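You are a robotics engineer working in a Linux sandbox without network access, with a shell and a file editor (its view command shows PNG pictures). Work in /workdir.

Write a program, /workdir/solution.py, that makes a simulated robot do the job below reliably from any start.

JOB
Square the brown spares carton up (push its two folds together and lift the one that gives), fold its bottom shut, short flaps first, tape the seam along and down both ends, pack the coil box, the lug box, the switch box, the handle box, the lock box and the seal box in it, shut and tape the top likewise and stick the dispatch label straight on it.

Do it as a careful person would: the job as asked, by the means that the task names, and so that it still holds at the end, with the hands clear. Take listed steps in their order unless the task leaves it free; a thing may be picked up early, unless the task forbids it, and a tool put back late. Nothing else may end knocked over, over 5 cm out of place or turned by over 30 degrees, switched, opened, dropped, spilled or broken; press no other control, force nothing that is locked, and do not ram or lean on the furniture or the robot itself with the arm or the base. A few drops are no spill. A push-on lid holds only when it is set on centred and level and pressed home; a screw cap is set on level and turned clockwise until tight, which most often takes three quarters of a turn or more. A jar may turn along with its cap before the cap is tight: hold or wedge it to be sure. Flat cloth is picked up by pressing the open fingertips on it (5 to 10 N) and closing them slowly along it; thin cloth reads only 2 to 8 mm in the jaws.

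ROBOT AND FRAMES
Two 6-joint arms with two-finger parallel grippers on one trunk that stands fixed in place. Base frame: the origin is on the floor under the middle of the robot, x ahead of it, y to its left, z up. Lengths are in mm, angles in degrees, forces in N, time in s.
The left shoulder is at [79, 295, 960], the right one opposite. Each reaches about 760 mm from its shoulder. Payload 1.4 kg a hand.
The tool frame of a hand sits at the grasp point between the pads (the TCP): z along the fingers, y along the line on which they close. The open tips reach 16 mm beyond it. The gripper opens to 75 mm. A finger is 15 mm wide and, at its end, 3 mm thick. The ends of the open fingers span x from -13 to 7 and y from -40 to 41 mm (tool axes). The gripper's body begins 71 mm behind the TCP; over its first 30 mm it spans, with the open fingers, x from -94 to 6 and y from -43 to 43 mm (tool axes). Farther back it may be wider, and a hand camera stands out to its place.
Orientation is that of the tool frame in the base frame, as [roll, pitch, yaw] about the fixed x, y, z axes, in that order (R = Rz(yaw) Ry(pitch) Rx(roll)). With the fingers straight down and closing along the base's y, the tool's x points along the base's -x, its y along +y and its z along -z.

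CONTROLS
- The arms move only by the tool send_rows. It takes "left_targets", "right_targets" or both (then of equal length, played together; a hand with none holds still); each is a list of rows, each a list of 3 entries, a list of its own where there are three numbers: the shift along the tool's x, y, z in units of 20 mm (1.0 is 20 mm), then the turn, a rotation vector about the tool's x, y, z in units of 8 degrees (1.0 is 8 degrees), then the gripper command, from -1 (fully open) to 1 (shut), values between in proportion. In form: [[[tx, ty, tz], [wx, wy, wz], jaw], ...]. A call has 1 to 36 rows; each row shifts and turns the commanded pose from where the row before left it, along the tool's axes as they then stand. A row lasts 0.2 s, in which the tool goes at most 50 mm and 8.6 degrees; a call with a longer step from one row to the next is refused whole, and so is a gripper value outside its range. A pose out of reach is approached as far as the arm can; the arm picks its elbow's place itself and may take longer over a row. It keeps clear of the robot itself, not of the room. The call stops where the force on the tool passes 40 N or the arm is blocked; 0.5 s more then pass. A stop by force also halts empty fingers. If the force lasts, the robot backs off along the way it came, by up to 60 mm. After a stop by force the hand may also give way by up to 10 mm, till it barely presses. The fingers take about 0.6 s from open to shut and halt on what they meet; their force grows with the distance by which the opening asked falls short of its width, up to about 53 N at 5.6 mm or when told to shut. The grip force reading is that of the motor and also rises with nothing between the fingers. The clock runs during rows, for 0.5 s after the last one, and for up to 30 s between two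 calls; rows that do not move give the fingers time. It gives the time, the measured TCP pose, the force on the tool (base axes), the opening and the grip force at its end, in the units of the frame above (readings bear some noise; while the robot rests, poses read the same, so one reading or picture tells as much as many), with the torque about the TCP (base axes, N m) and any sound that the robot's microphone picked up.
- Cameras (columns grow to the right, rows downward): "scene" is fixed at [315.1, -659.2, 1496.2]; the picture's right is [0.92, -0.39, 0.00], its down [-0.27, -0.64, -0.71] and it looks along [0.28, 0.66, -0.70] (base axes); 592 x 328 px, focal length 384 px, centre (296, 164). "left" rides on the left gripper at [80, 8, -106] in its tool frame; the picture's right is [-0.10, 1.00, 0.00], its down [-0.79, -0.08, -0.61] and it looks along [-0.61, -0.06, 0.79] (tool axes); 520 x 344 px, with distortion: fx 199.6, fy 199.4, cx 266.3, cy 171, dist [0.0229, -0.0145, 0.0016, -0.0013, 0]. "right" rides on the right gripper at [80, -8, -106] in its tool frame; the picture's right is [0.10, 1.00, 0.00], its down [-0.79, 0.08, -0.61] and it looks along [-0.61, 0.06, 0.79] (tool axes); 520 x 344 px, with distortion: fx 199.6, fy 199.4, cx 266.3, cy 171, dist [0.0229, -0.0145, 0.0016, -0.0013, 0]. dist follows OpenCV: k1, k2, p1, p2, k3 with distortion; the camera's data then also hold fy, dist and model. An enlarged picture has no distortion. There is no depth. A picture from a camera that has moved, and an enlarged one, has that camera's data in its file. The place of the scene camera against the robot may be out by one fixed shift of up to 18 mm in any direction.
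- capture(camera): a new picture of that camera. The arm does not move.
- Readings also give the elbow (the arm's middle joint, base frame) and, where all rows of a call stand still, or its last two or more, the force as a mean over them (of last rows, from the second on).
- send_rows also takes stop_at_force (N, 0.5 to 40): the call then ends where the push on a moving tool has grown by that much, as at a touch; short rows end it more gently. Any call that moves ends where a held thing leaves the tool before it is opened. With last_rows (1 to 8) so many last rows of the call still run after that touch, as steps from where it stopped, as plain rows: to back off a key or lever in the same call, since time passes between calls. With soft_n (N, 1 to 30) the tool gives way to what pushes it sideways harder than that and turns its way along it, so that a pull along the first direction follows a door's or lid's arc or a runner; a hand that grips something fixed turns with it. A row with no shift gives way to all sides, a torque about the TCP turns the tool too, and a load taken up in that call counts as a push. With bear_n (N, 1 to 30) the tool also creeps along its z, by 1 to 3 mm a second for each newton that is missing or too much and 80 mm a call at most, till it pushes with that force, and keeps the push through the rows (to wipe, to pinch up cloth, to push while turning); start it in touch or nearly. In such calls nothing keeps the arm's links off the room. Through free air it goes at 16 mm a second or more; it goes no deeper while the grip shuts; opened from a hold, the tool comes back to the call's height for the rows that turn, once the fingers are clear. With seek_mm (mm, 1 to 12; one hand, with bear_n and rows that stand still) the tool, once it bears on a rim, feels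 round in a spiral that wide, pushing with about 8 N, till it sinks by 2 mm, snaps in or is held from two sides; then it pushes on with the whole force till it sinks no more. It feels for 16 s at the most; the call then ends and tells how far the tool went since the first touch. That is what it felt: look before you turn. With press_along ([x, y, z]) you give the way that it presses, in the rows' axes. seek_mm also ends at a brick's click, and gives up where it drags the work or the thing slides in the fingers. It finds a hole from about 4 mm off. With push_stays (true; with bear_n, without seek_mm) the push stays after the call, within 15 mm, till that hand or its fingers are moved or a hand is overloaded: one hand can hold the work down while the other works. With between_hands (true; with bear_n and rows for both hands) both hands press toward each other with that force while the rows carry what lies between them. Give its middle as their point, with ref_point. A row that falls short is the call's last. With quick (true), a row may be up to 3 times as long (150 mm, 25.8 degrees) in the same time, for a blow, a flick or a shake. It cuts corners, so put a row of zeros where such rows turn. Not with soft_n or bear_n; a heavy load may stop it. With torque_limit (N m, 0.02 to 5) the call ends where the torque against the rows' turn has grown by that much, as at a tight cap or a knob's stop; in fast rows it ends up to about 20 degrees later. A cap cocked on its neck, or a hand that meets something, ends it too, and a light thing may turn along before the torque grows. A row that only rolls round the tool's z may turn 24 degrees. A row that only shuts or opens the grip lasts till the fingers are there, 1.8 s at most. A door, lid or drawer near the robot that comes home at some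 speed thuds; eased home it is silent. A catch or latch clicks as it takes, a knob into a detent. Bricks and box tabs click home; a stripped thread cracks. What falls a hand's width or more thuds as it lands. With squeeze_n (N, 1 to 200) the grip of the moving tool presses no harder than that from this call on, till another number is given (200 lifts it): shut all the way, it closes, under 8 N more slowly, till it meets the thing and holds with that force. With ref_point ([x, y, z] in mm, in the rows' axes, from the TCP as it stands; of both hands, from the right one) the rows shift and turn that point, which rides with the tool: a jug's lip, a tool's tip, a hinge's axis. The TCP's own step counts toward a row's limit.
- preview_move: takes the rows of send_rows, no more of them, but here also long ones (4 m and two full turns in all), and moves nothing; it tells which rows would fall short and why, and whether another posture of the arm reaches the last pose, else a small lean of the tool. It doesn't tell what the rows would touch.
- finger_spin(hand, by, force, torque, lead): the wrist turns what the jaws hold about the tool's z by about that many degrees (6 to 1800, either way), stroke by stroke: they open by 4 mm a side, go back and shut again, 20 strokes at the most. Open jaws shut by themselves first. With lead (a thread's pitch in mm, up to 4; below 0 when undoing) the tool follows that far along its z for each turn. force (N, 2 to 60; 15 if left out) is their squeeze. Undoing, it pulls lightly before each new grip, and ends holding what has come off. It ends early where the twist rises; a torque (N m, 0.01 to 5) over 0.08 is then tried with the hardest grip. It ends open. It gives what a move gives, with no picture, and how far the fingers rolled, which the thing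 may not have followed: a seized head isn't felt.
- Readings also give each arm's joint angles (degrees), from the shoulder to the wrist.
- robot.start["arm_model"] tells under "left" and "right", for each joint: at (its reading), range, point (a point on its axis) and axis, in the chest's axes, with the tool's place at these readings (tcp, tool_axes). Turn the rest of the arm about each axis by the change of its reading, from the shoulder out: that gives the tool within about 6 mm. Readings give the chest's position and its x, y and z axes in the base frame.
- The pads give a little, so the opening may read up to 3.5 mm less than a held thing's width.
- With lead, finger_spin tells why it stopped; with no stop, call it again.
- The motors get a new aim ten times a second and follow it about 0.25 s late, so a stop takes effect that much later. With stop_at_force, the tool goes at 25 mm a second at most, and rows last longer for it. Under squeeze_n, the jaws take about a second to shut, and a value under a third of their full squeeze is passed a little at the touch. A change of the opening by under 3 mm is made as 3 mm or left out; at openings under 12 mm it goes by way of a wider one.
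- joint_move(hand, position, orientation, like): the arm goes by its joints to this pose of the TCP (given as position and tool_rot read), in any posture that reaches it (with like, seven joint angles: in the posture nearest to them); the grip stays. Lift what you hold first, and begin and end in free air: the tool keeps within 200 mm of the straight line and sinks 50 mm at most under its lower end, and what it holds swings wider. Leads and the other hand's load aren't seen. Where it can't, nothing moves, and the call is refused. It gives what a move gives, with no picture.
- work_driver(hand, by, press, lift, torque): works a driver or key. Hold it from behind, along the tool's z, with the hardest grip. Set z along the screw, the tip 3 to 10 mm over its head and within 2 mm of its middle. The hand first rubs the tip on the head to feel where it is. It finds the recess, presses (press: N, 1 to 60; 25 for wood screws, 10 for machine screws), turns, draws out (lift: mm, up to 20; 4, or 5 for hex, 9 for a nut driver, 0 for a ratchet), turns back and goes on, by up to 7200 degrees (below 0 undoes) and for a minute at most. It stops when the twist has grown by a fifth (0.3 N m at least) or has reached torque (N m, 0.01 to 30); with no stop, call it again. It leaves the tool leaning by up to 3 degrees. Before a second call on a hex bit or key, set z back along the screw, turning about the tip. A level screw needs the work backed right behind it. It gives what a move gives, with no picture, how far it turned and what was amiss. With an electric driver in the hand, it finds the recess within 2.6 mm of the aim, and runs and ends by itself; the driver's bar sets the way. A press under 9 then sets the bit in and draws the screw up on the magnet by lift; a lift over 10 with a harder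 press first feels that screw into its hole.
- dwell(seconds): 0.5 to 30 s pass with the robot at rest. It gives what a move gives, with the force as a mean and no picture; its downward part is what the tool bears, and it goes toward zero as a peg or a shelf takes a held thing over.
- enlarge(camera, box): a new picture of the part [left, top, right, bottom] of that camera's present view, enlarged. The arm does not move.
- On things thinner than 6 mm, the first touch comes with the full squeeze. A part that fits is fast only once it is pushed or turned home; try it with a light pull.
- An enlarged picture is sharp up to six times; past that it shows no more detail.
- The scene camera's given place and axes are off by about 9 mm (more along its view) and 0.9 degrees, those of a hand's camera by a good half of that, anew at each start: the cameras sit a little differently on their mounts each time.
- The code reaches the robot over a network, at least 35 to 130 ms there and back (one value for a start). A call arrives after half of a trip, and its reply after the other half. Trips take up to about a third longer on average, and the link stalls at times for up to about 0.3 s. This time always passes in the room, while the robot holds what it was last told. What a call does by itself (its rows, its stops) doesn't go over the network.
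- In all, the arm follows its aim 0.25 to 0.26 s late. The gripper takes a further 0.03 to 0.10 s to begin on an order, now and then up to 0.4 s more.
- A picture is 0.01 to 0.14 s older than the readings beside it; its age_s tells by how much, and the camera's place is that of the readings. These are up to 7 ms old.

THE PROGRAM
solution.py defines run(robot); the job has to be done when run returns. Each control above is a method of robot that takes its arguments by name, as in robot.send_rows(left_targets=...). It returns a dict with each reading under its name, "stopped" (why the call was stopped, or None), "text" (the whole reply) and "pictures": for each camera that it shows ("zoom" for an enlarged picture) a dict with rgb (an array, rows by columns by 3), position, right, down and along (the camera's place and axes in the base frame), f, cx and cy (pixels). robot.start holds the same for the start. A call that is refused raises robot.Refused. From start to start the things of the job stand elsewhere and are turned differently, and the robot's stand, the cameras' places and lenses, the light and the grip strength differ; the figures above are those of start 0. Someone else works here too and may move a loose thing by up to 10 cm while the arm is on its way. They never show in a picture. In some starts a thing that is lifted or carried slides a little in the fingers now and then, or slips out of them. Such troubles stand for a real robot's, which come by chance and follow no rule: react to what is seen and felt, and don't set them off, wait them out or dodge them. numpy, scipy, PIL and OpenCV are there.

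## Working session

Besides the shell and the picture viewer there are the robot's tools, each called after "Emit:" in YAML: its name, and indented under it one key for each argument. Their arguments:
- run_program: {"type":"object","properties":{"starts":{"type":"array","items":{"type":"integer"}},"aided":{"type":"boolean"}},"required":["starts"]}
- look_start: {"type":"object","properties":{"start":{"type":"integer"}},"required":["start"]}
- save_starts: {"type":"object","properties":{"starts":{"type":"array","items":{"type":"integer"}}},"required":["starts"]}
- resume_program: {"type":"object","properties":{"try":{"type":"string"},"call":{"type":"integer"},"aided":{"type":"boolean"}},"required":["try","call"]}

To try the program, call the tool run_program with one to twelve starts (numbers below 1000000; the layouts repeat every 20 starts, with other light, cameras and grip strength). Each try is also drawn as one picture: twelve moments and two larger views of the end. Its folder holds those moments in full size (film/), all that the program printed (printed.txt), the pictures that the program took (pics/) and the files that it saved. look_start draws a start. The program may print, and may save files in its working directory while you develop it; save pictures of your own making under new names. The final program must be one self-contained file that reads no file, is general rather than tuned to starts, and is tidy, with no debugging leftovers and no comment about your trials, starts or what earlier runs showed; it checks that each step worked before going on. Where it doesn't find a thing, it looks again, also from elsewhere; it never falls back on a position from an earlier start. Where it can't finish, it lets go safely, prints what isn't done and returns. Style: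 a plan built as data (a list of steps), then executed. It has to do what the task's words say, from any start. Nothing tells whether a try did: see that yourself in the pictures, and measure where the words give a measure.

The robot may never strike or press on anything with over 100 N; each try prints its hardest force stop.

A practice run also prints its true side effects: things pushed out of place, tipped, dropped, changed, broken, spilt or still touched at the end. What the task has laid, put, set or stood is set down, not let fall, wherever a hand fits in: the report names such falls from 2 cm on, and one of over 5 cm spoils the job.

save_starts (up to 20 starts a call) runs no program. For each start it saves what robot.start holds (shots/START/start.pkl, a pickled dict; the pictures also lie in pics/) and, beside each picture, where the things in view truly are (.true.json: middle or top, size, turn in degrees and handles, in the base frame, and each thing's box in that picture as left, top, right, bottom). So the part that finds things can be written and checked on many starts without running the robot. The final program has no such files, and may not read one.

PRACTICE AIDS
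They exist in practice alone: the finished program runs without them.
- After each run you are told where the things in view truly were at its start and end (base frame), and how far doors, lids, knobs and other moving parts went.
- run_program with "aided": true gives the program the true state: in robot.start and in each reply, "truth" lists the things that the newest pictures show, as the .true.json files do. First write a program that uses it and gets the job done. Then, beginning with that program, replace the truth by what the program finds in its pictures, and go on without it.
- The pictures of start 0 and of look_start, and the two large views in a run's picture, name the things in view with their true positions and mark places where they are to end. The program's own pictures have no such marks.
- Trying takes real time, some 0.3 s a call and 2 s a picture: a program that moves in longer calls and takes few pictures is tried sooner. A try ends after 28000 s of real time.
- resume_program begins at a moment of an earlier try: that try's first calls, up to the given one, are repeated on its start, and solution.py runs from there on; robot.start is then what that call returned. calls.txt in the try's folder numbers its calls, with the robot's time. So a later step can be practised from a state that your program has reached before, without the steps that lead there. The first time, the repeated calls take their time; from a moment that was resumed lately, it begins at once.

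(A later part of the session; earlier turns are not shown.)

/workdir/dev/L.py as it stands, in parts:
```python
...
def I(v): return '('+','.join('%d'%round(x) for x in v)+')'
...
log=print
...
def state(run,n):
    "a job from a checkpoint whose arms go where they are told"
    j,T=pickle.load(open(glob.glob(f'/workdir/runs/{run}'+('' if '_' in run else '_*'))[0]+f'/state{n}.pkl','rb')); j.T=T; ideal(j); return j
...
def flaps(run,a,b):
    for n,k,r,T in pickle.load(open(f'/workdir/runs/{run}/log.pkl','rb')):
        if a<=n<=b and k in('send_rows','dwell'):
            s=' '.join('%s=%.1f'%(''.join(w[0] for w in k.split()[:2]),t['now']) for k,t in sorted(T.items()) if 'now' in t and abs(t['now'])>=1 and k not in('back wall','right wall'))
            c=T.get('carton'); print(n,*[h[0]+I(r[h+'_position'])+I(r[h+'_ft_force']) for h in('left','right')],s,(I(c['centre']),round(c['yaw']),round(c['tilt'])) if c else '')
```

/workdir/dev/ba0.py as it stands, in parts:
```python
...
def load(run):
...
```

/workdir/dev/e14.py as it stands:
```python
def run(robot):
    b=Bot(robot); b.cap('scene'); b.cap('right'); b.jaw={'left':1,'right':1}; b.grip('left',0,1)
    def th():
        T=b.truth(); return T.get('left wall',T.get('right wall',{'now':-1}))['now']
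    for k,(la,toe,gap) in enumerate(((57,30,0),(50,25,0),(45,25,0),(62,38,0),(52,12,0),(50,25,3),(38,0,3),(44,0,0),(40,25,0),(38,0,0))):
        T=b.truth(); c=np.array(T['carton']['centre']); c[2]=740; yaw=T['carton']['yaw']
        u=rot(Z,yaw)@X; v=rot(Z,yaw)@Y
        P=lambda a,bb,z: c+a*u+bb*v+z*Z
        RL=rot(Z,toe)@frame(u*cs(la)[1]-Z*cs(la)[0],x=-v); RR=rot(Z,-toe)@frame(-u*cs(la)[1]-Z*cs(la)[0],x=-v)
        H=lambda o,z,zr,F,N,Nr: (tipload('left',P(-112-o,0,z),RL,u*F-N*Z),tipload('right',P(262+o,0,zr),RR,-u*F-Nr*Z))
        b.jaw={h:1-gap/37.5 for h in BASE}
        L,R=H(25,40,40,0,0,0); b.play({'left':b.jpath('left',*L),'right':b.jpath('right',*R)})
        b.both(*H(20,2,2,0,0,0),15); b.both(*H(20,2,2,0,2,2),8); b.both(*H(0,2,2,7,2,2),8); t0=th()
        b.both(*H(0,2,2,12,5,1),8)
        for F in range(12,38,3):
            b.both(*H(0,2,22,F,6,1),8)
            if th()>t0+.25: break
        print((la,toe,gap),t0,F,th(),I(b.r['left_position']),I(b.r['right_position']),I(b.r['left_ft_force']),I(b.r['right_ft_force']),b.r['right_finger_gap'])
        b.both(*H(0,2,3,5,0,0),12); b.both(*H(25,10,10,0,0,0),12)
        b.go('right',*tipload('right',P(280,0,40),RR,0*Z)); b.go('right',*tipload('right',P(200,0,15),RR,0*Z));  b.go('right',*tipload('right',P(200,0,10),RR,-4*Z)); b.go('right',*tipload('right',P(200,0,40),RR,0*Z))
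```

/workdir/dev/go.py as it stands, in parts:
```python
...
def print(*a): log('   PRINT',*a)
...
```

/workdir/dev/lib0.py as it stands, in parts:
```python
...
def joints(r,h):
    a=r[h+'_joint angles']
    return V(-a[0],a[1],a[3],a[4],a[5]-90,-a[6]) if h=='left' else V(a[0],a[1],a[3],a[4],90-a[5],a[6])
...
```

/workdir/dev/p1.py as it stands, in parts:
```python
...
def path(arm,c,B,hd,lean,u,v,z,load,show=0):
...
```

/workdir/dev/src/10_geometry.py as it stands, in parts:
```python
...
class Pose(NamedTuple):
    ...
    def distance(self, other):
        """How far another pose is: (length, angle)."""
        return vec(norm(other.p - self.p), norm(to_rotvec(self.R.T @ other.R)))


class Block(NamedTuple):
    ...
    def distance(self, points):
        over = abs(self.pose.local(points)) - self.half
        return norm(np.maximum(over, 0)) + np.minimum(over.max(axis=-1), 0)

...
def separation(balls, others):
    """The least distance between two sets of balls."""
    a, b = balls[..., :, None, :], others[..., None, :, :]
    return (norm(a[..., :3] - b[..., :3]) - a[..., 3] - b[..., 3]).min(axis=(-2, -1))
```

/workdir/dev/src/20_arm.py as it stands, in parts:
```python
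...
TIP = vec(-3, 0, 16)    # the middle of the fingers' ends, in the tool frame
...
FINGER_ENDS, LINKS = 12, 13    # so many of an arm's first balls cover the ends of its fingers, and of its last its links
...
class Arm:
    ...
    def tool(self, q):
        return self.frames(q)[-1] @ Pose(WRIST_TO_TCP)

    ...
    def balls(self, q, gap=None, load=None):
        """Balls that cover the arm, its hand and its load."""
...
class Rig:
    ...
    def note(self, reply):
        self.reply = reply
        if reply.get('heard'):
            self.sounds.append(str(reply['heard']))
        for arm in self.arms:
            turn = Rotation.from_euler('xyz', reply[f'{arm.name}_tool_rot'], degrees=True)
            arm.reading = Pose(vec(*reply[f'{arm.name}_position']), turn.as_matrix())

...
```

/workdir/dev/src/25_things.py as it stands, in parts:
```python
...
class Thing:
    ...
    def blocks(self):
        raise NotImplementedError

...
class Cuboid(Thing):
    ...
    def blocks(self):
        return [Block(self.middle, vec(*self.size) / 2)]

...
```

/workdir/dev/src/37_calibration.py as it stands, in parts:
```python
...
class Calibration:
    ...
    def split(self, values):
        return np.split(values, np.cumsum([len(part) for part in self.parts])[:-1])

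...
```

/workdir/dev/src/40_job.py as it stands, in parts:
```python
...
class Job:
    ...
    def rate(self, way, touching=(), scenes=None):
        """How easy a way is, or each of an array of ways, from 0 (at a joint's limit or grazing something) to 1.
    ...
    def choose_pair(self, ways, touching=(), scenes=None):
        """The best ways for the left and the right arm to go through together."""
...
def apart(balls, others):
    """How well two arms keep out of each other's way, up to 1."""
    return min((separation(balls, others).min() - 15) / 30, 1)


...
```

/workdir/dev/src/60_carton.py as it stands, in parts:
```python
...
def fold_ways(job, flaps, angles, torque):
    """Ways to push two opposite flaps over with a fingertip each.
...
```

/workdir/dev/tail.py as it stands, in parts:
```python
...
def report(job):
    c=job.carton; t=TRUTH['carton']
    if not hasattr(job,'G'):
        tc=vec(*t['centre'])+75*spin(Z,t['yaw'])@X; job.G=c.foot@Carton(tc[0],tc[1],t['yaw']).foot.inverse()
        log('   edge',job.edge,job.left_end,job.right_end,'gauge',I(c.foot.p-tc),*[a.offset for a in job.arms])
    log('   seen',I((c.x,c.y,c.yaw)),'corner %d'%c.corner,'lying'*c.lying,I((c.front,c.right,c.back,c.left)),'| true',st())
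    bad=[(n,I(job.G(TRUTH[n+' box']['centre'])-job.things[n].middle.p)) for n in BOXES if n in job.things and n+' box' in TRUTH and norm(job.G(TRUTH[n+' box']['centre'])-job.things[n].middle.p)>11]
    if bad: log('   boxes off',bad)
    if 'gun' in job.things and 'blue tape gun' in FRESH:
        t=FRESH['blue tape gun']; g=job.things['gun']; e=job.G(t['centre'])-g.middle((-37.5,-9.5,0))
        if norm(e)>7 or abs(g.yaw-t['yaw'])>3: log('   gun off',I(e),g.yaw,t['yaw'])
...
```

```bash
cd /workdir/dev; grep -h "== 26" ../runs/075_start{38,40,45}/log.txt; python3 - <<'E' | sed 's/ [lr]b=[0-9.]*//g; s/ [fb]b=[89][0-9.]*//g; s/ lw=[0-9.]*//; s/ ft=[-0-9.]*//' | cut -c1-130
exec(open('L.py').read())
import re
for s,k in((38,0),(40,0),(45,0),(45,1)):
    n=int(re.findall(r'== 26 .*#(\d+)',open(f'../runs/075_start{s}/log.txt').read())[k]); flaps(f'075_start{s}',n+7,n+14); print()
E
cat src/75_packing.py | head -30
```

```text
== 26 fold the short top flaps  #840
== 26 fold the short top flaps  #693
== 26 fold the short top flaps  #819
== 26 fold the short top flaps AGAIN 1 #837
== 26 fold the short top flaps AGAIN 2 #856
== 26 fold the short top flaps AGAIN 3 #875
847 l(437,42,902)(0,4,1) r(425,-160,902)(-1,-4,1) lt=24.1 rt=25.7 ('(515,-59,792)', -91, 90)
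848 l(437,15,881)(-1,2,4) r(425,-135,881)(-2,-4,3) lt=58.7 rt=62.2 ('(515,-59,792)', -91, 90)
849 l(437,6,854)(0,1,3) r(426,-127,856)(-1,-2,3) lt=93.1 rt=93.1 ('(515,-59,792)', -91, 90)
850 l(428,14,826)(-1,-1,3) r(439,-127,838)(0,1,2) lt=128.0 rt=112.5 ('(515,-59,792)', -91, 90)
851 l(435,24,816)(-1,-4,3) r(445,-138,826)(-2,3,4) lt=143.6 rt=129.4 ('(515,-59,792)', -91, 90)
852 l(436,22,815)(0,-4,2) r(450,-138,822)(-2,3,7) lt=143.6 rt=132.1 ('(515,-59,792)', -91, 90)
853 l(436,23,815)(0,-4,3) r(450,-138,822)(0,3,7) lt=143.7 rt=132.1 ('(515,-59,792)', -91, 90)
854 l(433,30,894)(1,-1,0) r(422,-144,895)(-1,0,0) lt=87.1 rt=79.7 ('(515,-59,792)', -91, 90)

700 l(433,3,861)(2,0,4) r(423,-119,866)(-2,-3,3) lt=87.1 rt=90.8 ('(509,-57,792)', -89, 90)
701 l(421,10,830)(1,-1,2) r(436,-120,847)(-3,0,3) lt=124.1 rt=111.9 ('(509,-57,792)', -89, 90)
702 l(427,22,817)(-1,-2,4) r(443,-129,836)(-3,2,5) lt=143.6 rt=128.5 ('(509,-57,792)', -89, 90)
703 l(427,21,817)(-1,-3,2) r(448,-129,833)(-3,2,7) lt=143.6 rt=131.7 ('(509,-57,792)', -89, 90)
704 l(427,21,817)(0,-2,3) r(448,-129,833)(-2,3,8) lt=143.7 rt=131.6 ('(509,-57,792)', -89, 90)
705 l(429,26,894)(0,0,-1) r(419,-137,906)(1,0,0) lt=87.1 rt=79.4 ('(509,-57,792)', -89, 90)
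706 l(291,214,1083)(1,0,0) r(419,-137,906)(0,0,-1) lt=87.1 rt=79.4 ('(509,-57,792)', -89, 90)
707 l(291,214,1083)(0,0,0) r(233,-295,1107)(-1,0,-2) lt=87.1 rt=79.4 ('(509,-57,792)', -89, 90)

826 l(382,9,879)(-3,5,3) r(394,-137,889)(-1,-3,4) lt=61.6 rt=54.4 ('(466,-62,792)', -90, 90)
827 l(383,2,854)(-3,2,3) r(393,-125,863)(1,-2,4) lt=94.0 rt=87.0 ('(466,-62,792)', -90, 90)
828 l(393,4,836)(0,-2,2) r(384,-125,832)(1,2,3) lt=115.5 rt=120.0 ('(466,-62,792)', -90, 90)
829 l(397,12,827)(-2,-2,6) r(386,-141,813)(1,2,2) lt=129.3 rt=146.8 ('(466,-62,792)', -90, 90)
830 l(403,10,824)(-1,-3,8) r(388,-142,811)(0,3,0) lt=131.0 rt=148.3 ('(466,-62,792)', -90, 90)
831 l(403,10,823)(0,-4,8) r(388,-142,811)(0,2,2) lt=130.9 rt=148.3 ('(466,-62,792)', -90, 90)
832 l(375,14,892)(0,-1,0) r(393,-145,898)(0,1,0) lt=78.9 rt=90.0 ('(466,-62,792)', -90, 90)
833 l(291,218,1078)(0,0,0) r(393,-145,898)(0,0,0) lt=78.9 rt=90.0 ('(466,-62,792)', -90, 90)

844 l(382,4,857)(-1,1,1) r(383,-120,867)(0,0,-1) lt=90.8 rt=90.0 ('(466,-62,792)', -90, 90)
845 l(383,5,845)(0,0,2) r(385,-126,853)(0,0,1) lt=106.0 rt=100.0 ('(466,-62,792)', -90, 90)
846 l(390,4,837)(1,0,2) r(393,-129,840)(0,0,2) lt=116.0 rt=114.9 ('(466,-62,792)', -90, 90)
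847 l(391,10,827)(1,-1,3) r(392,-133,828)(-1,1,1) lt=129.1 rt=129.2 ('(466,-62,792)', -90, 90)
848 l(392,17,817)(0,-1,2) r(394,-140,818)(-1,0,2) lt=143.4 rt=143.7 ('(466,-62,792)', -90, 90)
849 l(392,15,815)(0,-2,2) r(393,-139,815)(0,2,1) lt=143.4 rt=144.3 ('(466,-62,792)', -90, 90)
850 l(392,15,815)(0,-2,2) r(393,-139,816)(-1,1,2) lt=143.3 rt=144.3 ('(466,-62,792)', -90, 90)
851 l(375,16,904)(2,0,0) r(390,-144,911)(0,0,0) lt=86.9 rt=90.0 ('(466,-62,792)', -90, 90)

# ----------------------------------------------------------------------------------------------------- packing

FLOOR = 6.0


class Slot(NamedTuple):
    """A box's place in the carton, the hand that reaches it, and how that hand has to lean to fit in."""
    along: float
    across: float
    hand: str
    lean: float


SLOTS = {'coil': Slot(0, -33, 'right', 0), 'lug': Slot(7, 33, 'right', -2),
         'switch': Slot(-79, -31, 'right', 36), 'handle': Slot(-75, 31, 'right', 34),
         'lock': Slot(78, -31, 'left', 37), 'seal': Slot(81, 31, 'left', 37)}
# Height above a slot, shift towards the seam, shift backward for each degree of lean, and share of any extra lean.
DESCENT = ((190, 15, 1.5, 1), (140, 15, 0.25, 1), (95, 15, 0.25, 0.8), (52, 15, 0.25, 0.4), (44, 3, 0.03, 0), (0, 0, 0, 0))


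def packing_ways(job, slot, box, held):
    """Ways to take a held box down the middle of the carton and aside to its slot."""
    arm, foot, side = getattr(job, slot.hand), job.carton.foot, np.sign(slot.across)
    place = box.moved_to(slot.along, slot.across, 90)
    floor = max([FLOOR] + [other.raised + other.size[2] for other in job.packed.values() if place.overlap(other) > 0.1])
    R = foot.R @ spin(X, 6 * side) @ fingers(90 - 90 * arm.side, slot.lean)
    corners = (Pose(R=R) @ held @ box.foot.inverse())(box.solids()[0])
    down = Pose(foot((slot.along, slot.across, floor)) - (*corners.mean(axis=0)[:2], corners[:, 2].min()), R)
    for lean in np.linspace(slot.lean, 38, 4):
        aims = [Aim(down.shifted(foot.R @ (-arm.side * back * slot.lean, -side * inward, height))
```

```bash
cd /workdir/dev; cat >> L.py <<'E'
def replies(run): return {n:(r,T) for n,k,r,T in pickle.load(open(f'/workdir/runs/{run}/log.pkl','rb'))}
E
python3 - <<'E'
exec(open('L.py').read())
for run,n0,n1 in(('075_start38',840,853),('075_start40',693,704),('075_start45',819,831)):
    j=state(run,n0); R=replies(run)
    flp=('left','right'); angles=np.linspace(0,146,6)
    scenes=[replace(j.carton,**dict.fromkeys(flp,e)).blocks() for e in (0,*angles)]
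    keys=list(itertools.product('lr',range(-75,76,25),(25,38,50,62),(0,-45,45,-90,90),(0,28)))
    ways=[w._replace(note=k) for w,k in zip(fold_ways(j,flp,angles,.27),keys)]
    pair=j.choose_pair(ways,['carton'],scenes)
    j.rig.note(R[n1][0]); print(run,j.carton)
    for w in pair:
        a=w.arm; a.aim=w.aims[-1]
        for tag,q in(('plan',w.joints()[-1]),('real',a.q)):
            B=a.balls(q,0); d=np.array([b.distance(B[:,:3])-B[:,3] for b in scenes[-1]])[:,FINGER_ENDS:]
            o=np.argsort(d.min(axis=0))[:3]
            print(w.note,tag,'ease %.2f'%j.rate(w,['carton'],scenes),I(q),[(int(i)+FINGER_ENDS,int(d[:,i].argmin()),round(d[:,i].min())) for i in o],I(a.tool(q)(TIP)))
E
```

```text
   way l ('l', 0, 50, 0, 28) cost0.00 margin(40,41,48,49,47,46,45) q5 =99 table=107 own(61,45,48,42,32,29,13) sep=317
   way r ('r', -25, 50, -45, 28) cost0.08 margin(43,45,53,61,64,64,64) q5 =99 table=106 own(65,41,47,31,14,6,8) sep=332
075_start38 Carton(x=np.float64(437.0), y=np.float64(-65.0), yaw=np.float64(-91.0), corner=np.float64(89.0), lying=False, lower=90, front=0.0, right=0.0, back=0.0, left=0.0)
('l', 0, 50, 0, 28) plan ease 0.86 (-35,46,79,43,-18,55) [(12, 10, 13), (13, 10, 13), (17, 10, 22)] (438,6,798)
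('l', 0, 50, 0, 28) real ease 0.86 (-35,46,79,43,-18,56) [(12, 10, 16), (13, 10, 16), (16, 10, 26)] (439,5,801)
('r', -25, 50, -45, 28) plan ease 0.37 (18,28,111,16,10,-3) [(34, 7, 8), (12, 4, 12), (25, 1, 12)] (442,-139,799)
('r', -25, 50, -45, 28) real ease 0.37 (18,28,109,16,9,-3) [(34, 7, 1), (20, 7, 2), (21, 7, 7)] (460,-134,810)
   way l ('l', 0, 50, 0, 28) cost0.00 margin(40,42,49,52,50,49,48) q5 =99 table=107 own(61,45,48,42,32,29,13) sep=302
   way r ('r', -25, 50, -45, 28) cost0.08 margin(42,44,52,60,59,59,58) q5 =99 table=106 own(65,41,47,31,14,6,8) sep=329
075_start40 Carton(x=np.float64(424.25), y=np.float64(-65.75), yaw=np.float64(-89.0), corner=np.float64(88.75), lying=False, lower=90, front=0.0, right=0.0, back=0.0, left=0.0)
('l', 0, 50, 0, 28) plan ease 0.86 (-35,43,83,40,-18,53) [(12, 10, 13), (13, 10, 13), (16, 10, 22)] (422,5,798)
('l', 0, 50, 0, 28) real ease 0.86 (-35,43,83,41,-18,53) [(13, 10, 14), (12, 10, 14), (17, 10, 24)] (421,6,799)
('r', -25, 50, -45, 28) plan ease 0.37 (19,24,117,15,11,-3) [(34, 7, 8), (12, 4, 12), (25, 1, 12)] (432,-139,799)
('r', -25, 50, -45, 28) real ease 0.37 (20,25,113,16,10,-3) [(34, 7, -1), (20, 7, 1), (21, 7, 7)] (448,-135,808)
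   way l ('l', 25, 50, 45, 28) cost0.08 margin(46,47,55,63,66,67,67) q3 =99 table=106 own(65,41,47,31,14,6,8) sep=303
   way r ('r', 0, 50, 0, 28) cost0.00 margin(20,27,38,45,50,51,50) q6 =99 table=107 own(61,45,48,42,32,29,13) sep=294
075_start45 Carton(x=np.float64(390.25), y=np.float64(-64.0), yaw=np.float64(-89.5), corner=np.float64(90.625), lying=False, lower=90, front=0.0, right=0.0, back=0.0, left=0.0)
('l', 25, 50, 45, 28) plan ease 0.37 (-39,31,108,15,-2,-15) [(36, 7, 8), (13, 10, 12), (25, 1, 12)] (396,10,799)
('l', 25, 50, 45, 28) real ease 0.37 (-39,30,106,15,-1,-14) [(36, 7, 3), (21, 7, 4), (20, 7, 10)] (412,2,811)
('r', 0, 50, 0, 28) plan ease 0.86 (22,26,112,34,20,-68) [(12, 4, 13), (13, 4, 13), (17, 4, 22)] (390,-135,798)
('r', 0, 50, 0, 28) real ease 0.86 (23,27,110,37,19,-67) [(12, 4, 11), (13, 4, 11), (16, 4, 21)] (387,-137,795)
```

```bash
cd /workdir/dev; python3 - <<'E'
exec(open('L.py').read())
WHY=0
for run,n0,n1 in(('075_start38',840,853),('075_start45',819,831)):
  for a0 in (0,87):
    j=state(run,n0)
    flp=('left','right'); angles=np.linspace(a0,146,6)
    scenes=[replace(j.carton,**dict.fromkeys(flp,e)).blocks() for e in (a0,*angles)]
    keys=list(itertools.product('lr',range(-75,76,25),(25,38,50,62),(0,-45,45,-90,90),(0,28)))
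    ways=[w._replace(note=k) for w,k in zip(fold_ways(j,flp,angles,.27),keys)]
    r=sorted([(j.rate(w,['carton'],scenes),w) for w in ways],key=lambda p:-p[0])
    S=[[(e,w,w.arm.balls(w.joints(),0)) for e,w in r if w.note[0]==s][:12] for s in 'lr']
    P=sorted([(min(a[0],b[0],apart(a[2],b[2])),a[0],b[0],a[1].note,b[1].note,I(separation(a[2],b[2]))) for a in S[0] for b in S[1]],reverse=True)
    print(run,a0,[w.note for w in j.choose_pair(ways,['carton'],scenes)])
    for p in P[:3]+[p for p in P if p[3][1:]==p[4][1:]==(0,50,0,28)]: print('  %.2f %.2f %.2f'%p[:3],*p[3:])
E
grep -n "def fingers" -A8 src/10_geometry.py; cat why.py
```

```text
075_start38 0 [('l', 0, 50, 0, 28), ('r', -25, 50, -45, 28)]
  0.37 0.86 0.37 ('l', 0, 50, 0, 28) ('r', -25, 50, -45, 28) (278,228,165,108,59,47,57)
  0.37 0.76 0.37 ('l', -25, 25, 0, 0) ('r', -25, 50, -45, 28) (258,210,136,82,38,33,55)
  0.37 0.76 0.37 ('l', 25, 25, 0, 0) ('r', -25, 50, -45, 28) (257,212,139,89,45,42,62)
  0.13 0.86 0.86 ('l', 0, 50, 0, 28) ('r', 0, 50, 0, 28) (278,228,154,84,31,19,33)
075_start38 87 [('l', 0, 50, 0, 28), ('r', -25, 50, -45, 28)]
  0.40 0.86 0.40 ('l', 0, 50, 0, 28) ('r', -25, 50, -45, 28) (62,59,51,47,47,50,57)
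  0.40 0.76 0.40 ('l', -25, 25, 0, 0) ('r', -25, 50, -45, 28) (40,38,33,32,36,44,55)
  0.40 0.76 0.40 ('l', 25, 25, 0, 0) ('r', -25, 50, -45, 28) (47,45,41,40,44,51,62)
  0.14 0.86 0.86 ('l', 0, 50, 0, 28) ('r', 0, 50, 0, 28) (34,31,23,19,20,24,33)
075_start45 0 [('l', 25, 50, 45, 28), ('r', 0, 50, 0, 28)]
  0.37 0.37 0.86 ('l', 25, 50, 45, 28) ('r', 0, 50, 0, 28) (278,228,165,108,58,46,57)
  0.37 0.37 0.76 ('l', 25, 50, 45, 28) ('r', -25, 25, 0, 0) (258,212,139,89,44,41,62)
  0.37 0.37 0.67 ('l', 25, 50, 45, 28) ('r', 0, 25, 0, 0) (256,210,140,89,44,41,63)
  0.13 0.86 0.86 ('l', 0, 50, 0, 28) ('r', 0, 50, 0, 28) (279,229,154,84,31,19,33)
075_start45 87 [('l', 25, 50, 45, 28), ('r', 0, 50, 0, 28)]
  0.40 0.40 0.86 ('l', 25, 50, 45, 28) ('r', 0, 50, 0, 28) (61,59,51,47,47,50,57)
  0.40 0.40 0.76 ('l', 25, 50, 45, 28) ('r', 25, 25, 0, 0) (40,38,33,31,35,43,55)
  0.40 0.40 0.76 ('l', 25, 50, 45, 28) ('r', -25, 25, 0, 0) (46,44,40,40,44,51,62)
  0.14 0.86 0.86 ('l', 0, 50, 0, 28) ('r', 0, 50, 0, 28) (34,31,23,19,20,24,33)
72:def fingers(heading=0.0, lean=0.0, roll=0.0):
73-    """Tool axes: the fingertips lean from straight down towards `heading`; at roll 0 the camera trails them."""
74-    return spin(Z, heading) @ spin(Y, -np.asarray(lean)) @ spin(Z, roll) @ np.diag([-1.0, 1.0, -1.0])
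75-
76-
77-def grid(*axes):
78-    """Every combination of the given values, as one flat array for each of them."""
79-    return [values.ravel() for values in np.meshgrid(*axes, indexing='ij')]
80-
def why(j,w,touching=(),scenes=None):
    a=w.arm; q=w.joints(); B=a.balls(q,w.gap); b=a.balls(q,w.gap,Load())[:,FINGER_ENDS:]; m=np.minimum(q-JOINT_LOW,JOINT_HIGH-q); o=j.rig.other(a)
    near=min([(clearance(B,t.blocks()).min(),n) for n,t in j.things.items() if n not in touching]+[(99,'')])
    own=[clearance(x,s) for x,s in zip(b,scenes)] if scenes is not None else clearance(b,[k for n in touching for k in j.things[n].blocks()]) if touching else []
    return f'{a.name[0]} {w.note if type(w.note) is tuple else ""} cost{w.cost:.2f} margin{I(m.min(1))} q{m.min(0).argmin()+1} {near[1]}={near[0]:.0f} table={clearance(b,[j.table]).min():.0f} own{I(own)} sep={separation(B,o.balls(o.q)).min():.0f}'
def _why(f):
    def g(j,ways,touching=(),scenes=None,**k):
        ways=list(ways); r=f(j,ways,touching,scenes,**k)
        if r is None and touching and ways:
            for a in j.arms:
                ws=[w for w in ways if w.arm is a]
                if ws: log('   NO WAY',why(j,max(ws,key=lambda w:j.rate(w,touching,scenes)),touching,scenes))
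        elif r is not None and WHY:
            for w in ([r] if isinstance(r,Way) else r): log('   way',why(j,w,touching,scenes))
        return r
    return g
WHY=0
Job.choose=_why(Job.choose); Job.choose_pair=_why(Job.choose_pair)
```

```bash
cd /workdir/dev; sed -n '/== 4 push/,/AGAIN 2/p' ../runs/075_start49/log.txt | cut -c1-170; python3 - <<'E' | sed 's/ [lr]b=[0-9.]*//g; s/ [fb]b=[89][0-9.]*//g' | cut -c1-130
exec(open('L.py').read())
flaps('075_start49',166,190)
E
```

```text
== 4 push the folds together  #149
    wait #157 l(308,-18,755) e(-58,24,1) F(0,4,11) g0 r(361,-257,884) e(4,7,5) F(1,-1,1) g0 lw=90 c(348,-139,743) -81 1
   seen (343,-195,-84) corner 42 lying (0,0,0,0) | true lw=41 c(342,-141,742) -85 0
CHECKPOINT 164  t 302.8
== 5 square the carton up  #164
    wait #178 l(311,194,1095) e(25,-22,14) F(0,0,1) g0 r(336,-155,836) e(2,-7,-7) F(1,-1,1) g0 lw=29 c(339,-90,742) -86 0
   seen (341,-163,-85) corner 118 lying (0,0,0,0) | true lw=29 c(339,-90,742) -86 0
   NOT OK
== 5 square the carton up AGAIN 1 #183
    wait #188 l(311,194,1095) e(25,-22,14) F(1,0,0) g0 r(347,-258,870) e(3,9,-15) F(0,0,-1) g0 rw=29 c(339,-90,742) -86 0
   seen (340,-153,-86) corner 30 lying (0,0,0,0) | true lw=29 c(339,-90,742) -86 0
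   NOT OK
== 5 square the carton up AGAIN 2 #193
166 l(276,40,767)(0,0,1) r(222,-301,1100)(0,0,0) lw=41.7 ('(342,-141,742)', -85, 0)
167 l(275,39,767)(0,1,1) r(222,-301,1100)(0,0,-1) lw=41.7 ('(342,-141,742)', -85, 0)
168 l(275,39,768)(0,0,0) r(222,-301,1100)(0,1,0) lw=41.7 ('(342,-141,742)', -85, 0)
169 l(275,37,756)(2,21,27) r(222,-301,1100)(0,0,0) lw=41.7 ('(342,-141,742)', -85, 0)
170 l(275,37,756)(3,19,26) r(360,-397,878)(0,0,1) lw=41.7 ('(342,-141,742)', -85, 0)
171 l(275,37,756)(3,21,25) r(358,-398,872)(0,0,0) lw=41.7 ('(342,-141,742)', -85, 0)
172 l(275,37,756)(4,20,26) r(358,-398,872)(-1,0,0) lw=41.7 ('(342,-141,742)', -85, 0)
173 l(275,37,756)(3,20,27) r(357,-399,872)(-2,0,0) lw=41.7 ('(342,-141,742)', -85, 0)
174 l(275,37,756)(2,19,26) r(346,-247,881)(-1,0,0) lw=41.8 ('(340,-108,742)', -85, 0)
175 l(273,36,770)(0,0,0) r(347,-247,881)(-1,0,0) lw=41.8 ('(340,-108,742)', -85, 0)
176 l(313,191,1092)(0,1,-2) r(347,-247,881)(-1,0,-1) lw=41.8 ('(340,-108,742)', -85, 0)
177 l(313,192,1093)(0,0,-1) r(334,-152,833)(0,0,1) lw=29.5 ('(339,-90,742)', -86, 0)
178 l(313,192,1093)(0,0,1) r(334,-152,833)(1,-1,1) lw=29.5 ('(339,-90,742)', -86, 0)
179 l(313,192,1093)(0,0,0) r(346,-293,922)(0,0,-1)  ('(339,-90,742)', -86, 0)
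180 l(313,192,1093)(0,0,0) r(222,-302,1101)(0,0,-1) lw=29.5 ('(339,-90,742)', -86, 0)
184 l(313,192,1093)(0,-1,0) r(342,-275,905)(0,0,-1)  ('(339,-90,742)', -86, 0)
185 l(313,192,1093)(0,0,-1) r(343,-274,901)(0,0,-1)  ('(339,-90,742)', -86, 0)
186 l(313,192,1093)(0,1,-1) r(351,-304,879)(1,1,0)  ('(339,-90,742)', -86, 0)
187 l(313,192,1093)(1,1,-1) r(347,-256,868)(0,1,0)  ('(339,-90,742)', -86, 0)
188 l(313,192,1093)(1,0,0) r(346,-256,868)(0,0,-1)  ('(339,-90,742)', -86, 0)
189 l(313,191,1093)(0,0,0) r(352,-350,921)(-1,0,-1)  ('(339,-90,742)', -86, 0)
190 l(313,192,1093)(0,0,-1) r(222,-302,1100)(-1,0,0) lw=29.5 ('(339,-90,742)', -86, 0)
```

```bash
cd /workdir/dev; sed -n '/== 13 tape/,/AGAIN 1/p' ../runs/075_start47/log.txt | cut -c1-200 | head; sed -n 1,135p src/70_taping.py
```

```text
== 13 tape the right end of the bottom  #274
  !! 283 548.3 {'stopped': 'stopped in row 4 (right hand): the held thing left the tool; the commanded pose is now the measured one', 'heard': 'thud'}
   EXC act Trouble('stopped in row 4 (right hand): the held thing left the tool; the commanded pose is now the measured one') #283 ['tape', 'move', 'send']
   PRINT Trouble: stopped in row 4 (right hand): the held thing left the tool; the commanded pose is now the measured one
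   tint 0 (2,1,-2,-2,-2,-9,-10,-12,-11,-3,2)
   tint 0 (0,0,0,0,0,0,0,0,0,0,0)
   tint 0 (0,0,0,0,0,0,0,0,0,0,0)
   tint 1 (1,-2,3,2,-2,0,2,1,0,3,2)
   tint 2 (-3,0,-4,-1,-2,-2,-4,-3,0,-1,-1)
   seen (421,-144,-32) corner 90  (90,90,90,90) | true bb=90 fb=90 ft=1 lb=93 lw=88 rb=91 c(374,-212,866) -33 90
# ------------------------------------------------------------------------------------------------- the tape gun

GUN_WEIGHT, GUN_CENTRE, HANDLE = 4.0, vec(-18, -15, 0), vec(-85, -27, -3)
GUN_BALLS = ([(x, -27, 0, 17) for x in (-180, -150, -120)] + [(30 * cos(a), 30 * sin(a), 0, 33) for a in range(0, 360, 60)]
             + [(x, y, z, r) for x, y, r in ((72, -45, 22), (104, -60, 14)) for z in (-15, 15)])
TAPING_GRIP = Pose(HANDLE, fingers(0, 15, 180))


@dataclass(frozen=True)
class HeldGun:
    """The gun in a tool, by how far it has shifted and turned in the jaws."""
    tool: Pose
    x: float = 0.0
    z: float = 0.0
    roll: float = 0.0
    pitch: float = 0.0

    @property
    def in_tool(self):
        slip = Pose(HANDLE + (self.x, 0, self.z), spin(Y, self.pitch) @ spin(X, self.roll)) @ Pose(-HANDLE)
        return TAPING_GRIP.inverse() @ slip

    def solids(self):
        return Gun.outline(self.tool @ self.in_tool)


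def gun_load(in_tool):
    return Load(tuple(placed(in_tool, GUN_BALLS)), GUN_WEIGHT, in_tool(GUN_CENTRE))


def locate_gun(job):
    views = []
    for q in SURVEY[:min(2 + job.attempt, 4)]:
        job.swing(job.right, q)
        views.append(job.cameras.take(job.right))
    job.things['gun'] = find_gun(views + [job.cameras.take()], (0, 90, -90, 180))
    return job.things['gun']


def gun_way(job, grip, place, goal=None, cost=0.0):
    """The way down to the gun, down to a goal for it, and off it there."""
    goal = goal or place
    first, last, out = Aim(place.middle @ grip), Aim(goal.middle @ grip), goal.middle.R @ place.middle.R[2]
    aims = [first.shifted(70 * Z), first, last.shifted(70 * Z), last, last.shifted(70 * out)]
    return Way(job.right, aims, OPEN if place.on_edge else 62, cost, (grip, goal))


def pick_gun(job, way):
    """Take the gun up after a last look at it."""
    planned, (grip, _) = job.things['gun'], way.note
    job.begin(way)
    evidence = Evidence([job.cameras.take(job.right)], 'tape blue', 'table')
    gun = evidence.fit([planned], x=4, y=4, yaw=2)
    if evidence.support(gun) < 0.8 or not gun.is_near(planned, 15, 8):
        raise Trouble('the tape gun has been moved')
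    grasp = Aim(gun.middle @ grip)
    job.rig.move({job.right: [grasp.shifted(35 * Z), grasp]}, 15)
    job.rig.settle(job.right)
    if job.rig.grip(job.right, 0) < 18:
        raise Trouble('the jaws missed the tape gun')
    del job.things['gun']
    job.right.load = gun_load(grip.inverse())
    job.rig.move({job.right: [way.aims[0]]}, 12)


def put_gun(job, way):
    """Set the gun down at the goal of a way, let the table take its weight, and let go."""
    arm, (over, down, away), (_, goal) = job.right, way.aims[2:], way.note
    job.swing(arm, over.pose)
    job.rig.move({arm: [down.shifted(12 * Z)]}, 12)
    job.rig.settle(arm)
    job.rig.move({arm: [down]}, 6)
    arm.aim, arm.load = Aim.at(down.pose(arm.load.centre), down.pose.R, GUN_WEIGHT * Z, arm.load.centre), Load()
    job.things['gun'] = goal
    job.rig.move({arm: [down]}, 6)
    job.rig.grip(arm, way.gap)
    job.rig.move({arm: [away]}, 20)


def gun_grips(gun):
    """Grips on the lying gun, with their costs: on its handle, or on the roll if that stands on edge."""
    for (along, heading), lean, tilt in itertools.product(((0, 0), (-45, 180), (-85, 180)), range(0, 41, 10), range(-24, 25, 8)):
        point = gun.middle.p + 38 * Z if gun.on_edge else gun.middle(HANDLE + along * X) + abs(tilt) / 5 * Z
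        tool = Pose(point, gun.foot.R @ spin(X, -tilt) @ fingers(heading, lean))
        yield gun.middle.inverse() @ tool, abs(tilt) / 25 + lean / 200 - along / 100


def shifting_ways(job, goal):
    """Ways to take the gun to a goal or part of the way; a gun that has rolled over is tipped towards its side."""
    gun = job.things['gun']
    grips = [(grip, cost) for grip, cost in gun_grips(gun) if job.rate(gun_way(job, grip, gun), ['gun']) > 0]
    stops = [(gun.towards(goal, share), 9 - 4 * share) for share in (1, 0.6, 0.3)]
    if gun.roll:
        rolls = [0.45 * gun.roll] if gun.on_edge else [-105, 105]
        stops += [(replace(goal, yaw=goal.yaw + turn, roll=roll), abs(turn) / 100) for turn in range(-120, 31, 30) for roll in rolls]
    for stop, detour in stops:
        if stop.is_near(goal, 1, 1) or stop.room(job.obstacles('gun')) > 15:
            yield from (gun_way(job, grip, gun, stop, cost + detour) for grip, cost in grips)


def shift_gun(job, goal):
    way = needed(job.choose(shifting_ways(job, goal), ['gun'], []), 'move the tape gun')
    pick_gun(job, way)
    put_gun(job, way)


def handy_place(job):
    """A place near its own where the gun can be taken and left with the grip for taping."""
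    home = job.gun_place
    places = [(home.moved_to(home.x + x, home.y + y, home.yaw + turn), norm(vec(x, y)) / 200 + turn / 150)
              for x, y, turn in itertools.product(range(0, -200, -25), range(0, 200, 25), range(0, 71, 10))]
    ways = [gun_way(job, TAPING_GRIP, place, cost=cost) for place, cost in places if place.x > job.edge + 80]
    return needed(job.choose(ways, ['gun'], []), 'take the tape gun').note[1]


def fetch_gun(job):
    for _ in range(5):
        gun = locate_gun(job)
        way = gun_way(job, TAPING_GRIP, gun)
        if not gun.roll and job.rate(way, ['gun']) > 0.2:
            pick_gun(job, way)
            job.held_gun = HeldGun(job.right.pose)
            return job.rest(job.right)
        shift_gun(job, handy_place(job))


def see_held_gun(job):
    """See how the gun sits in the jaws."""
    if not has_gun(job):
        raise Trouble('the tape gun has slipped out of the jaws')
    guess = replace(job.held_gun, tool=job.right.pose)
    evidence = Evidence(job.look_at_load(job.right, guess), 'tape blue', 'table carton pale dark')
    job.held_gun = evidence.fit([guess], x=3, z=3, roll=2, pitch=2)
    job.right.load = gun_load(job.held_gun.in_tool)
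```

```bash
cd /workdir/dev; sed -n '136,271p' src/70_taping.py; python3 - <<'E' | cut -c1-230
exec(open('L.py').read())
R=replies('075_start47')
for n in(283,300,307): print(n,R[n][1].get('blue tape gun'))
for n in range(298,308):
    r=R[n][0]
    if 'right_position' in r: print(n,r['right_position'],r['right_tool_rot'])
j=state('075_start47',274); print(j.edge,j.gun_place)
j=state('075_start49',149); print(j.edge,j.carton,j.stations['opening']); flaps('075_start49',153,158)
E
```

```text
def has_gun(job):
    return job.right.load.weight > 0 and job.rig.opening(job.right) > 15


def lay_gun_down(job):
    if has_gun(job):
        see_held_gun(job)
        put_gun(job, gun_way(job, job.held_gun.in_tool.inverse(), handy_place(job)))
    elif not gun_down(job):
        shift_gun(job, handy_place(job))


def gun_down(job):
    return not job.right.load.weight and locate_gun(job).is_near(handy_place(job), 40, 20)


def return_gun(job):
    if not job.things['gun'].is_near(job.gun_place, 15, 8):
        shift_gun(job, job.gun_place)


def gun_returned(job):
    return locate_gun(job).is_near(job.gun_place, 20, 12)


# ------------------------------------------------------------------------------------------------------ taping

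ROLLING_FORCE = 7
ROLLING = LONG_HINGE + BOARD / 2 + ROLLER_RADIUS    # the height of the roller's axis on the seam
BESIDE = LENGTH / 2 + BOARD + ROLLER_RADIUS         # and how far out it is on an end wall


class Stretch(NamedTuple):
    """A part of the tape's course: where the roller's axis goes in the carton's frame and how the gun may stand there.

    At the left end the gun's blade faces the wall, and only a strong lean keeps it from cutting the tape short.
    """
    start: np.ndarray
    end: np.ndarray
    normal: np.ndarray
    leans: tuple
    skews: tuple = (0,)


STRETCHES = {'right half': Stretch(vec(106, 0, ROLLING), vec(0, 0, ROLLING), Z, (-10, -18, -25, 5)),
             'left half': Stretch(vec(10, 0, ROLLING), vec(-106, 0, ROLLING), Z, (10, 0, 20)),
             'right end': Stretch(vec(BESIDE, 0, -2), vec(BESIDE, 0, 43), X, (-22, -15, -32, -8)),
             'left end': Stretch(vec(-BESIDE, 0, 43), vec(-BESIDE, 0, 1), -X, (56, 50), (0, 3, 6))}


def rolling_way(job, stretch, lean, skew):
    middle, gun = job.carton.middle, job.held_gun.in_tool
    normal = middle.R @ stretch.normal
    R = spin(normal, skew) @ middle.R @ spin(Y, -lean) @ np.column_stack([-Z, X, -Y]) @ gun.R.T
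    first, last = (Aim.at(middle(point), R, -ROLLING_FORCE * normal, gun(ROLLER)) for point in stretch[:2])
    aims = [first.relaxed().shifted(25 * normal), first.relaxed(), first, last, last.relaxed(),
            last.relaxed().shifted(22 * normal + 6 * Z)]
    return Way(job.right, aims, cost=stretch.leans.index(lean) / 20 + skew ** 2 / 45, note=(lean, skew))


def rolling_ways(job, stretch):
    return [rolling_way(job, stretch, lean, skew) for lean in stretch.leans for skew in stretch.skews]


def shutting_ways(job):
    """Ways to press both long flaps down with the open left hand."""
    for lean in (38, 46, 54):
        R = fingers(job.carton.yaw, lean)
        aims = [Aim.against(job.carton.lid((-64, 0, height)), R, -Z, force)
                for height, force in ((75, 0), (40, 0), (20, 10), (0, 20), (0, 24), (0, 18))]
        if job.carton.front == 90:
            aims[2:5] = aims[5].relaxed(), aims[5], aims[5]
        yield Way(job.left, aims, OPEN, lean / 100)


def steadying_ways(job):
    """Ways to hold the carton down by its back flap."""
    for along, toe, lean in itertools.product((0, 30, 60), (0, 25, 50, 75), (35, 50, 62)):
        press = Aim.against(job.carton.lid((along, 52, 0)), fingers(job.carton.yaw - toe, lean), -Z, 18)
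        yield Way(job.left, [press.relaxed().shifted(40 * Z), press.relaxed()] + [press] * 4, cost=lean / 200 + along / 300)


def tape(job, name):
    """Roll a stretch of tape on while the left hand holds the carton down."""
    if not has_gun(job):
        fetch_gun(job)
    stretch, rig = STRETCHES[name], job.rig
    holds = steadying_ways(job) if name.startswith('left') else shutting_ways(job)
    hold, way = needed(job.choose_pair([*holds, *rolling_ways(job, stretch)], ['carton']), f'tape the {name}')
    job.begin(*((hold,) if job.carton.front < 90 else (way, hold)))
    job.follow([hold], 1, speed=10)
    job.update_carton(front=90, back=90, left=90, right=90)
    job.begin(way)
    see_held_gun(job)
    _, touch, first, last, *leaving = rolling_way(job, stretch, *way.note).aims
    pressed = hold.aims[-1]
    braced = Aim.at(pressed.pose(TIP), pressed.pose.R, pressed.force - 0.6 * first.force * (1, 1, 0))
    rig.move({job.left: [pressed, braced], job.right: [touch, first]}, 8)
    normal, count = unit(first.force), int(norm(stretch.end - stretch.start) / 18) + 2
    stroke = [first.towards(last, share) for share in (*np.linspace(0, 1, count), 1)]
    rig.track({job.right: stroke}, 8, job.held_gun.in_tool(ROLLER), normal)
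    rig.move({job.left: [pressed], job.right: leaving}, 10)
    rig.move({job.left: [pressed.relaxed(), hold.aims[0]]}, 12)


def tape_shows(job, stretch):
    """Whether a stretch has a stronger colour than the card beside it, seen from rest or else from closer by."""
    middle = job.carton.middle
    along = np.linspace(stretch.start, stretch.end, 13)[1:-1, None] - ROLLER_RADIUS * stretch.normal
    points, normal = middle(along + vec(-11, 11, -42, 42)[:, None] * Y), middle.R @ stretch.normal
    seen = np.zeros(len(points), bool)
    for look in range(3):
        peering = look and job.peer_at(points.mean(axis=(0, 1)), normal, 3 * job.attempt + look)
        for view in [job.cameras.take(peering)] if peering else job.look(job.carton, 0):
            red, green, blue = np.moveaxis(view.sample(cv2.blur(view.rgb, (3, 3)), points) + 1, -1, 0)
            tint = np.log(red ** 2 / green / blue)
            clear = view.sample(view.free, points).min(axis=1) * (unit(view.pose.p - points[0, 0]) @ normal > 0.08)
            seen |= (tint[:, :2].min(axis=1) - tint[:, 2:].mean(axis=1)) * clear > 0.12
            log('   tint',look,I(100*(tint[:, :2].min(axis=1) - tint[:, 2:].mean(axis=1)) * clear))
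        if seen.mean() > 0.8:
            break
    job.rest()
    return seen.mean() > 0.8


def taped(job, name):
    if name == 'right half':
        carton = see_carton(job, [replace(job.carton, front=55, back=55)], corner=2)
        if carton.front < 90:
            return False
    else:
        see_carton(job)
    return tape_shows(job, STRETCHES[name])


283 None
300 {'name': 'blue tape gun', 'centre': [682.0, -276.0, 824.0], 'size': [307.0, 125.0, 58.0], 'yaw': 171.0, 'tilt': 68, 'foot_top_z': [688.0, 961.0], 'handles': [[756.0, -280.0, 885.0]]}
307 {'name': 'blue tape gun', 'centre': [682.0, -276.0, 824.0], 'size': [307.0, 125.0, 58.0], 'yaw': 171.0, 'tilt': 68, 'foot_top_z': [688.0, 961.0], 'handles': [[756.0, -280.0, 885.0]]}
298 [301.2, -413.5, 998.6] [-179.6, -1.4, 155.4]
300 [465.5, -498.6, 957.9] [173.2, -7.6, 76.2]
302 [500.4, -265.2, 991.8] [162.1, -43.8, 84.2]
305 [651.5, -266.5, 903.3] [153.5, 26.1, 140.9]
306 [653.4, -266.4, 901.6] [153.7, 26.5, 141.2]
260.0 Gun(x=np.float64(504.0), y=np.float64(-524.5), yaw=np.float64(12.5), roll=0)
252.0 Carton(x=np.float64(361.2025), y=np.float64(-240.230725), yaw=np.float64(-92.1725), corner=2.0, lying=True, lower=0.0, front=0.0, right=0.0, back=0.0, left=0.0) Carton(x=360, y=-240, yaw=-90.0, corner=2.0, lying=True, lower=
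153 l(323,10,762)(-1,0,0) r(350,-454,793)(-1,1,0) lw=2.0 ('(366,-167,742)', -92, 0)
154 l(324,9,763)(1,0,1) r(350,-454,793)(-1,0,-1) lw=2.0 ('(366,-167,742)', -92, 0)
155 l(308,-23,756)(-1,7,12) r(355,-396,823)(0,-6,1) lw=9.6 ('(340,-140,755)', -85, 7)
156 l(309,-21,756)(0,3,12) r(365,-260,886)(1,-2,1) lw=88.5 ('(348,-139,743)', -81, 1)
157 l(309,-21,756)(0,4,11) r(363,-256,884)(1,-1,1) lw=90.3 ('(348,-139,743)', -81, 1)
158 l(322,4,765)(1,-1,0) r(351,-424,863)(0,0,0) lw=41.7 ('(342,-141,742)', -85, 0)
```

```bash
cd /workdir/dev; python3 - <<'E' | cut -c1-200
import glob,pickle,re,os
for d in sorted(glob.glob('../runs/0[4-9]*')):
    if not os.path.exists(d+'/log.txt'): continue
    t=open(d+'/log.txt').read(); ev=[]
    h=''
    for l in t.split('\n'):
        if l.startswith('=='): h=l
        m=re.match(r'  !! (\d+) .*row (\d+) \((\w+).*held thing',l)
        if m: ev.append((int(m[1]),m[2],m[3],h[3:40]))
    if not ev: continue
    try: Lg=pickle.load(open(d+'/log.pkl','rb'))
    except: Lg=[]
    for n,row,hand,h in ev:
        g=next((T['blue tape gun'] for k,_,r,T in Lg if k>n and 'blue tape gun' in T),None)
        p=next((r[hand+'_position'] for k,_,r,T in Lg if k==n),None)
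        print(d[8:],n,'row',row,hand[0],h,p,(g['centre'],g['yaw'],g['tilt']) if g and ('gun' in h or 'tape' in h or 'back in' in h) else '')
E
grep -l "== 1[5-9] \|== [23][0-9] " ../runs/0[6-7]*/log.txt | cut -d/ -f3 | tr '\n' ' '
```

```text
071_start1 50 row 4 l 1 make room  #38 [382.1, -48.4, 824.3] 
072_start23 307 row 10 r 15 lay the tape gun down  #305 [465.4, -538.2, 1008.0] ([533.0, -526.0, 789.0], 134.0, 90)
072_start29 556 row 4 l 20 pack the lug box  #541 [564.9, 100.3, 816.0] 
074_start23 307 row 10 r 15 lay the tape gun down  #305 [465.8, -537.0, 1008.5] ([536.0, -524.0, 789.0], 133.0, 90)
074_start23 361 row 1 r 15 lay the tape gun down AGAIN 2 #343 [569.1, -481.2, 919.7] ([559.0, -509.0, 789.0], 85.0, 90)
075_start34 101 row 4 l 1 make room AGAIN 1 #91 [370.3, 38.1, 835.5] 
075_start41 345 row 12 r 13 tape the right end of the bottom   None 
075_start41 386 row 6 r 13 tape the right end of the bottom A None 
075_start45 92 row 5 r 1 make room  #38 [522.9, 93.3, 827.0] 
075_start45 949 row 6 r 29 fetch the tape gun again  #933 [437.1, -696.5, 866.0] ([466.0, -672.0, 769.0], 21.0, 0)
075_start47 283 row 4 r 13 tape the right end of the bottom   [589.0, -239.6, 1068.7] ([682.0, -276.0, 824.0], 171.0, 68)
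062_start0 063_start0 071_start2 072_start21 072_start23 072_start24 072_start25 072_start26 072_start29 072_start30 072_start35 074_start23 075_start32 075_start36 075_start37 075_start38 075_start40 075_start41 075_start45 075_start48 
```

```bash
cd /workdir/dev; python3 - <<'E' | cut -c1-420
exec(open('L.py').read())
import collections
R=replies('075_start49')
for n in(154,155,156,158): print(n,{k:v for k,v in R[n][0].items() if not k.startswith(('left_','right_','chest'))},R[n][0]['left_tool_rot'],R[n][0]['left_joint angles'])
C=collections.Counter(); ex={}
for d in sorted(glob.glob('../runs/07[1-5]*/log.pkl')):
    for n,k,r,T in pickle.load(open(d,'rb')):
        for a,v in r.items():
            if not a.startswith(('left_','right_','chest')) and a not in('t','stopped','heard'): C[a[:90]]+=1; ex.setdefault(a[:90],[]).append((d[8:19],n,str(v)[:100]))
for a,c in C.most_common(12): print(c,a,ex[a][0],[e[:2] for e in ex[a][-4:]])
E
```

```text
154 {'stopped': None, 't': 265.9, "left joints allow a turn about the tool's z of": [160.0, -80.0]} [-144.9, -11.6, 177.8] [30.4, 45.5, 0.0, 105.2, 20.3, 54.3, 34.7]
155 {'stopped': None, 't': 273.8, "left joints allow a turn about the tool's z of": [160.0, -80.0], "right joints allow a turn about the tool's z of": [130.0, -110.0]} [-137.7, -14.2, 174.6] [33.4, 49.4, 0.0, 104.8, 13.6, 47.2, 38.2]
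156 {'stopped': None, 't': 278.0, "left joints allow a turn about the tool's z of": [160.0, -80.0], "right joints allow a turn about the tool's z of": [110.0, -130.0]} [-137.7, -14.5, 175.0] [33.1, 49.4, 0.0, 105.0, 13.6, 47.1, 38.4]
158 {'stopped': None, 't': 294.8, "left joints allow a turn about the tool's z of": [160.0, -80.0], "right joints allow a turn about the tool's z of": [140.0, -100.0]} [-143.8, -12.0, 177.1] [30.9, 45.8, 0.0, 104.9, 20.1, 53.1, 35.0]
5857 right joints allow a turn about the tool's z of ('071_start1/', 17, '[120.0, -120.0]') [('075_start49', 212), ('075_start49', 215), ('075_start49', 217), ('075_start49', 218)]
5188 left joints allow a turn about the tool's z of ('071_start1/', 1, '[120.0, -120.0]') [('075_start49', 207), ('075_start49', 208), ('075_start49', 213), ('075_start49', 214)]
1435 taken ('071_start1/', 2, '') [('075_start49', 133), ('075_start49', 146), ('075_start49', 147), ('075_start49', 148)]
105 2.22 times; it has an f, cx and cy of its own ('071_start1/', 34, '') [('075_start49', 34), ('075_start49', 35), ('075_start49', 36), ('075_start49', 37)]
53 1.79 times; it has an f, cx and cy of its own ('071_start1/', 167, '') [('075_start45', 459), ('075_start45', 497), ('075_start45', 619), ('075_start47', 107)]
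50 1.80 times; it has an f, cx and cy of its own ('071_start10', 65, '') [('075_start45', 552), ('075_start45', 678), ('075_start45', 931), ('075_start47', 90)]
43 1.76 times; it has an f, cx and cy of its own ('071_start2/', 133, '') [('075_start40', 495), ('075_start40', 710), ('075_start40', 841), ('075_start45', 620)]
38 1.77 times; it has an f, cx and cy of its own ('071_start1/', 134, '') [('075_start45', 165), ('075_start45', 204), ('075_start45', 498), ('075_start45', 717)]
38 1.75 times; it has an f, cx and cy of its own ('071_start1/', 333, '') [('075_start40', 749), ('075_start40', 803), ('075_start45', 460), ('075_start47', 89)]
37 1.91 times; it has an f, cx and cy of its own ('071_start1/', 123, '') [('075_start32', 55), ('075_start32', 56), ('075_start45', 1167), ('075_start49', 117)]
37 1.81 times; it has an f, cx and cy of its own ('071_start1/', 166, '') [('075_start40', 785), ('075_start45', 203), ('075_start45', 716), ('075_start49', 42)]
37 1.78 times; it has an f, cx and cy of its own ('071_start10', 195, '') [('075_start45', 553), ('075_start45', 679), ('075_start45', 932), ('075_start47', 108)]
```

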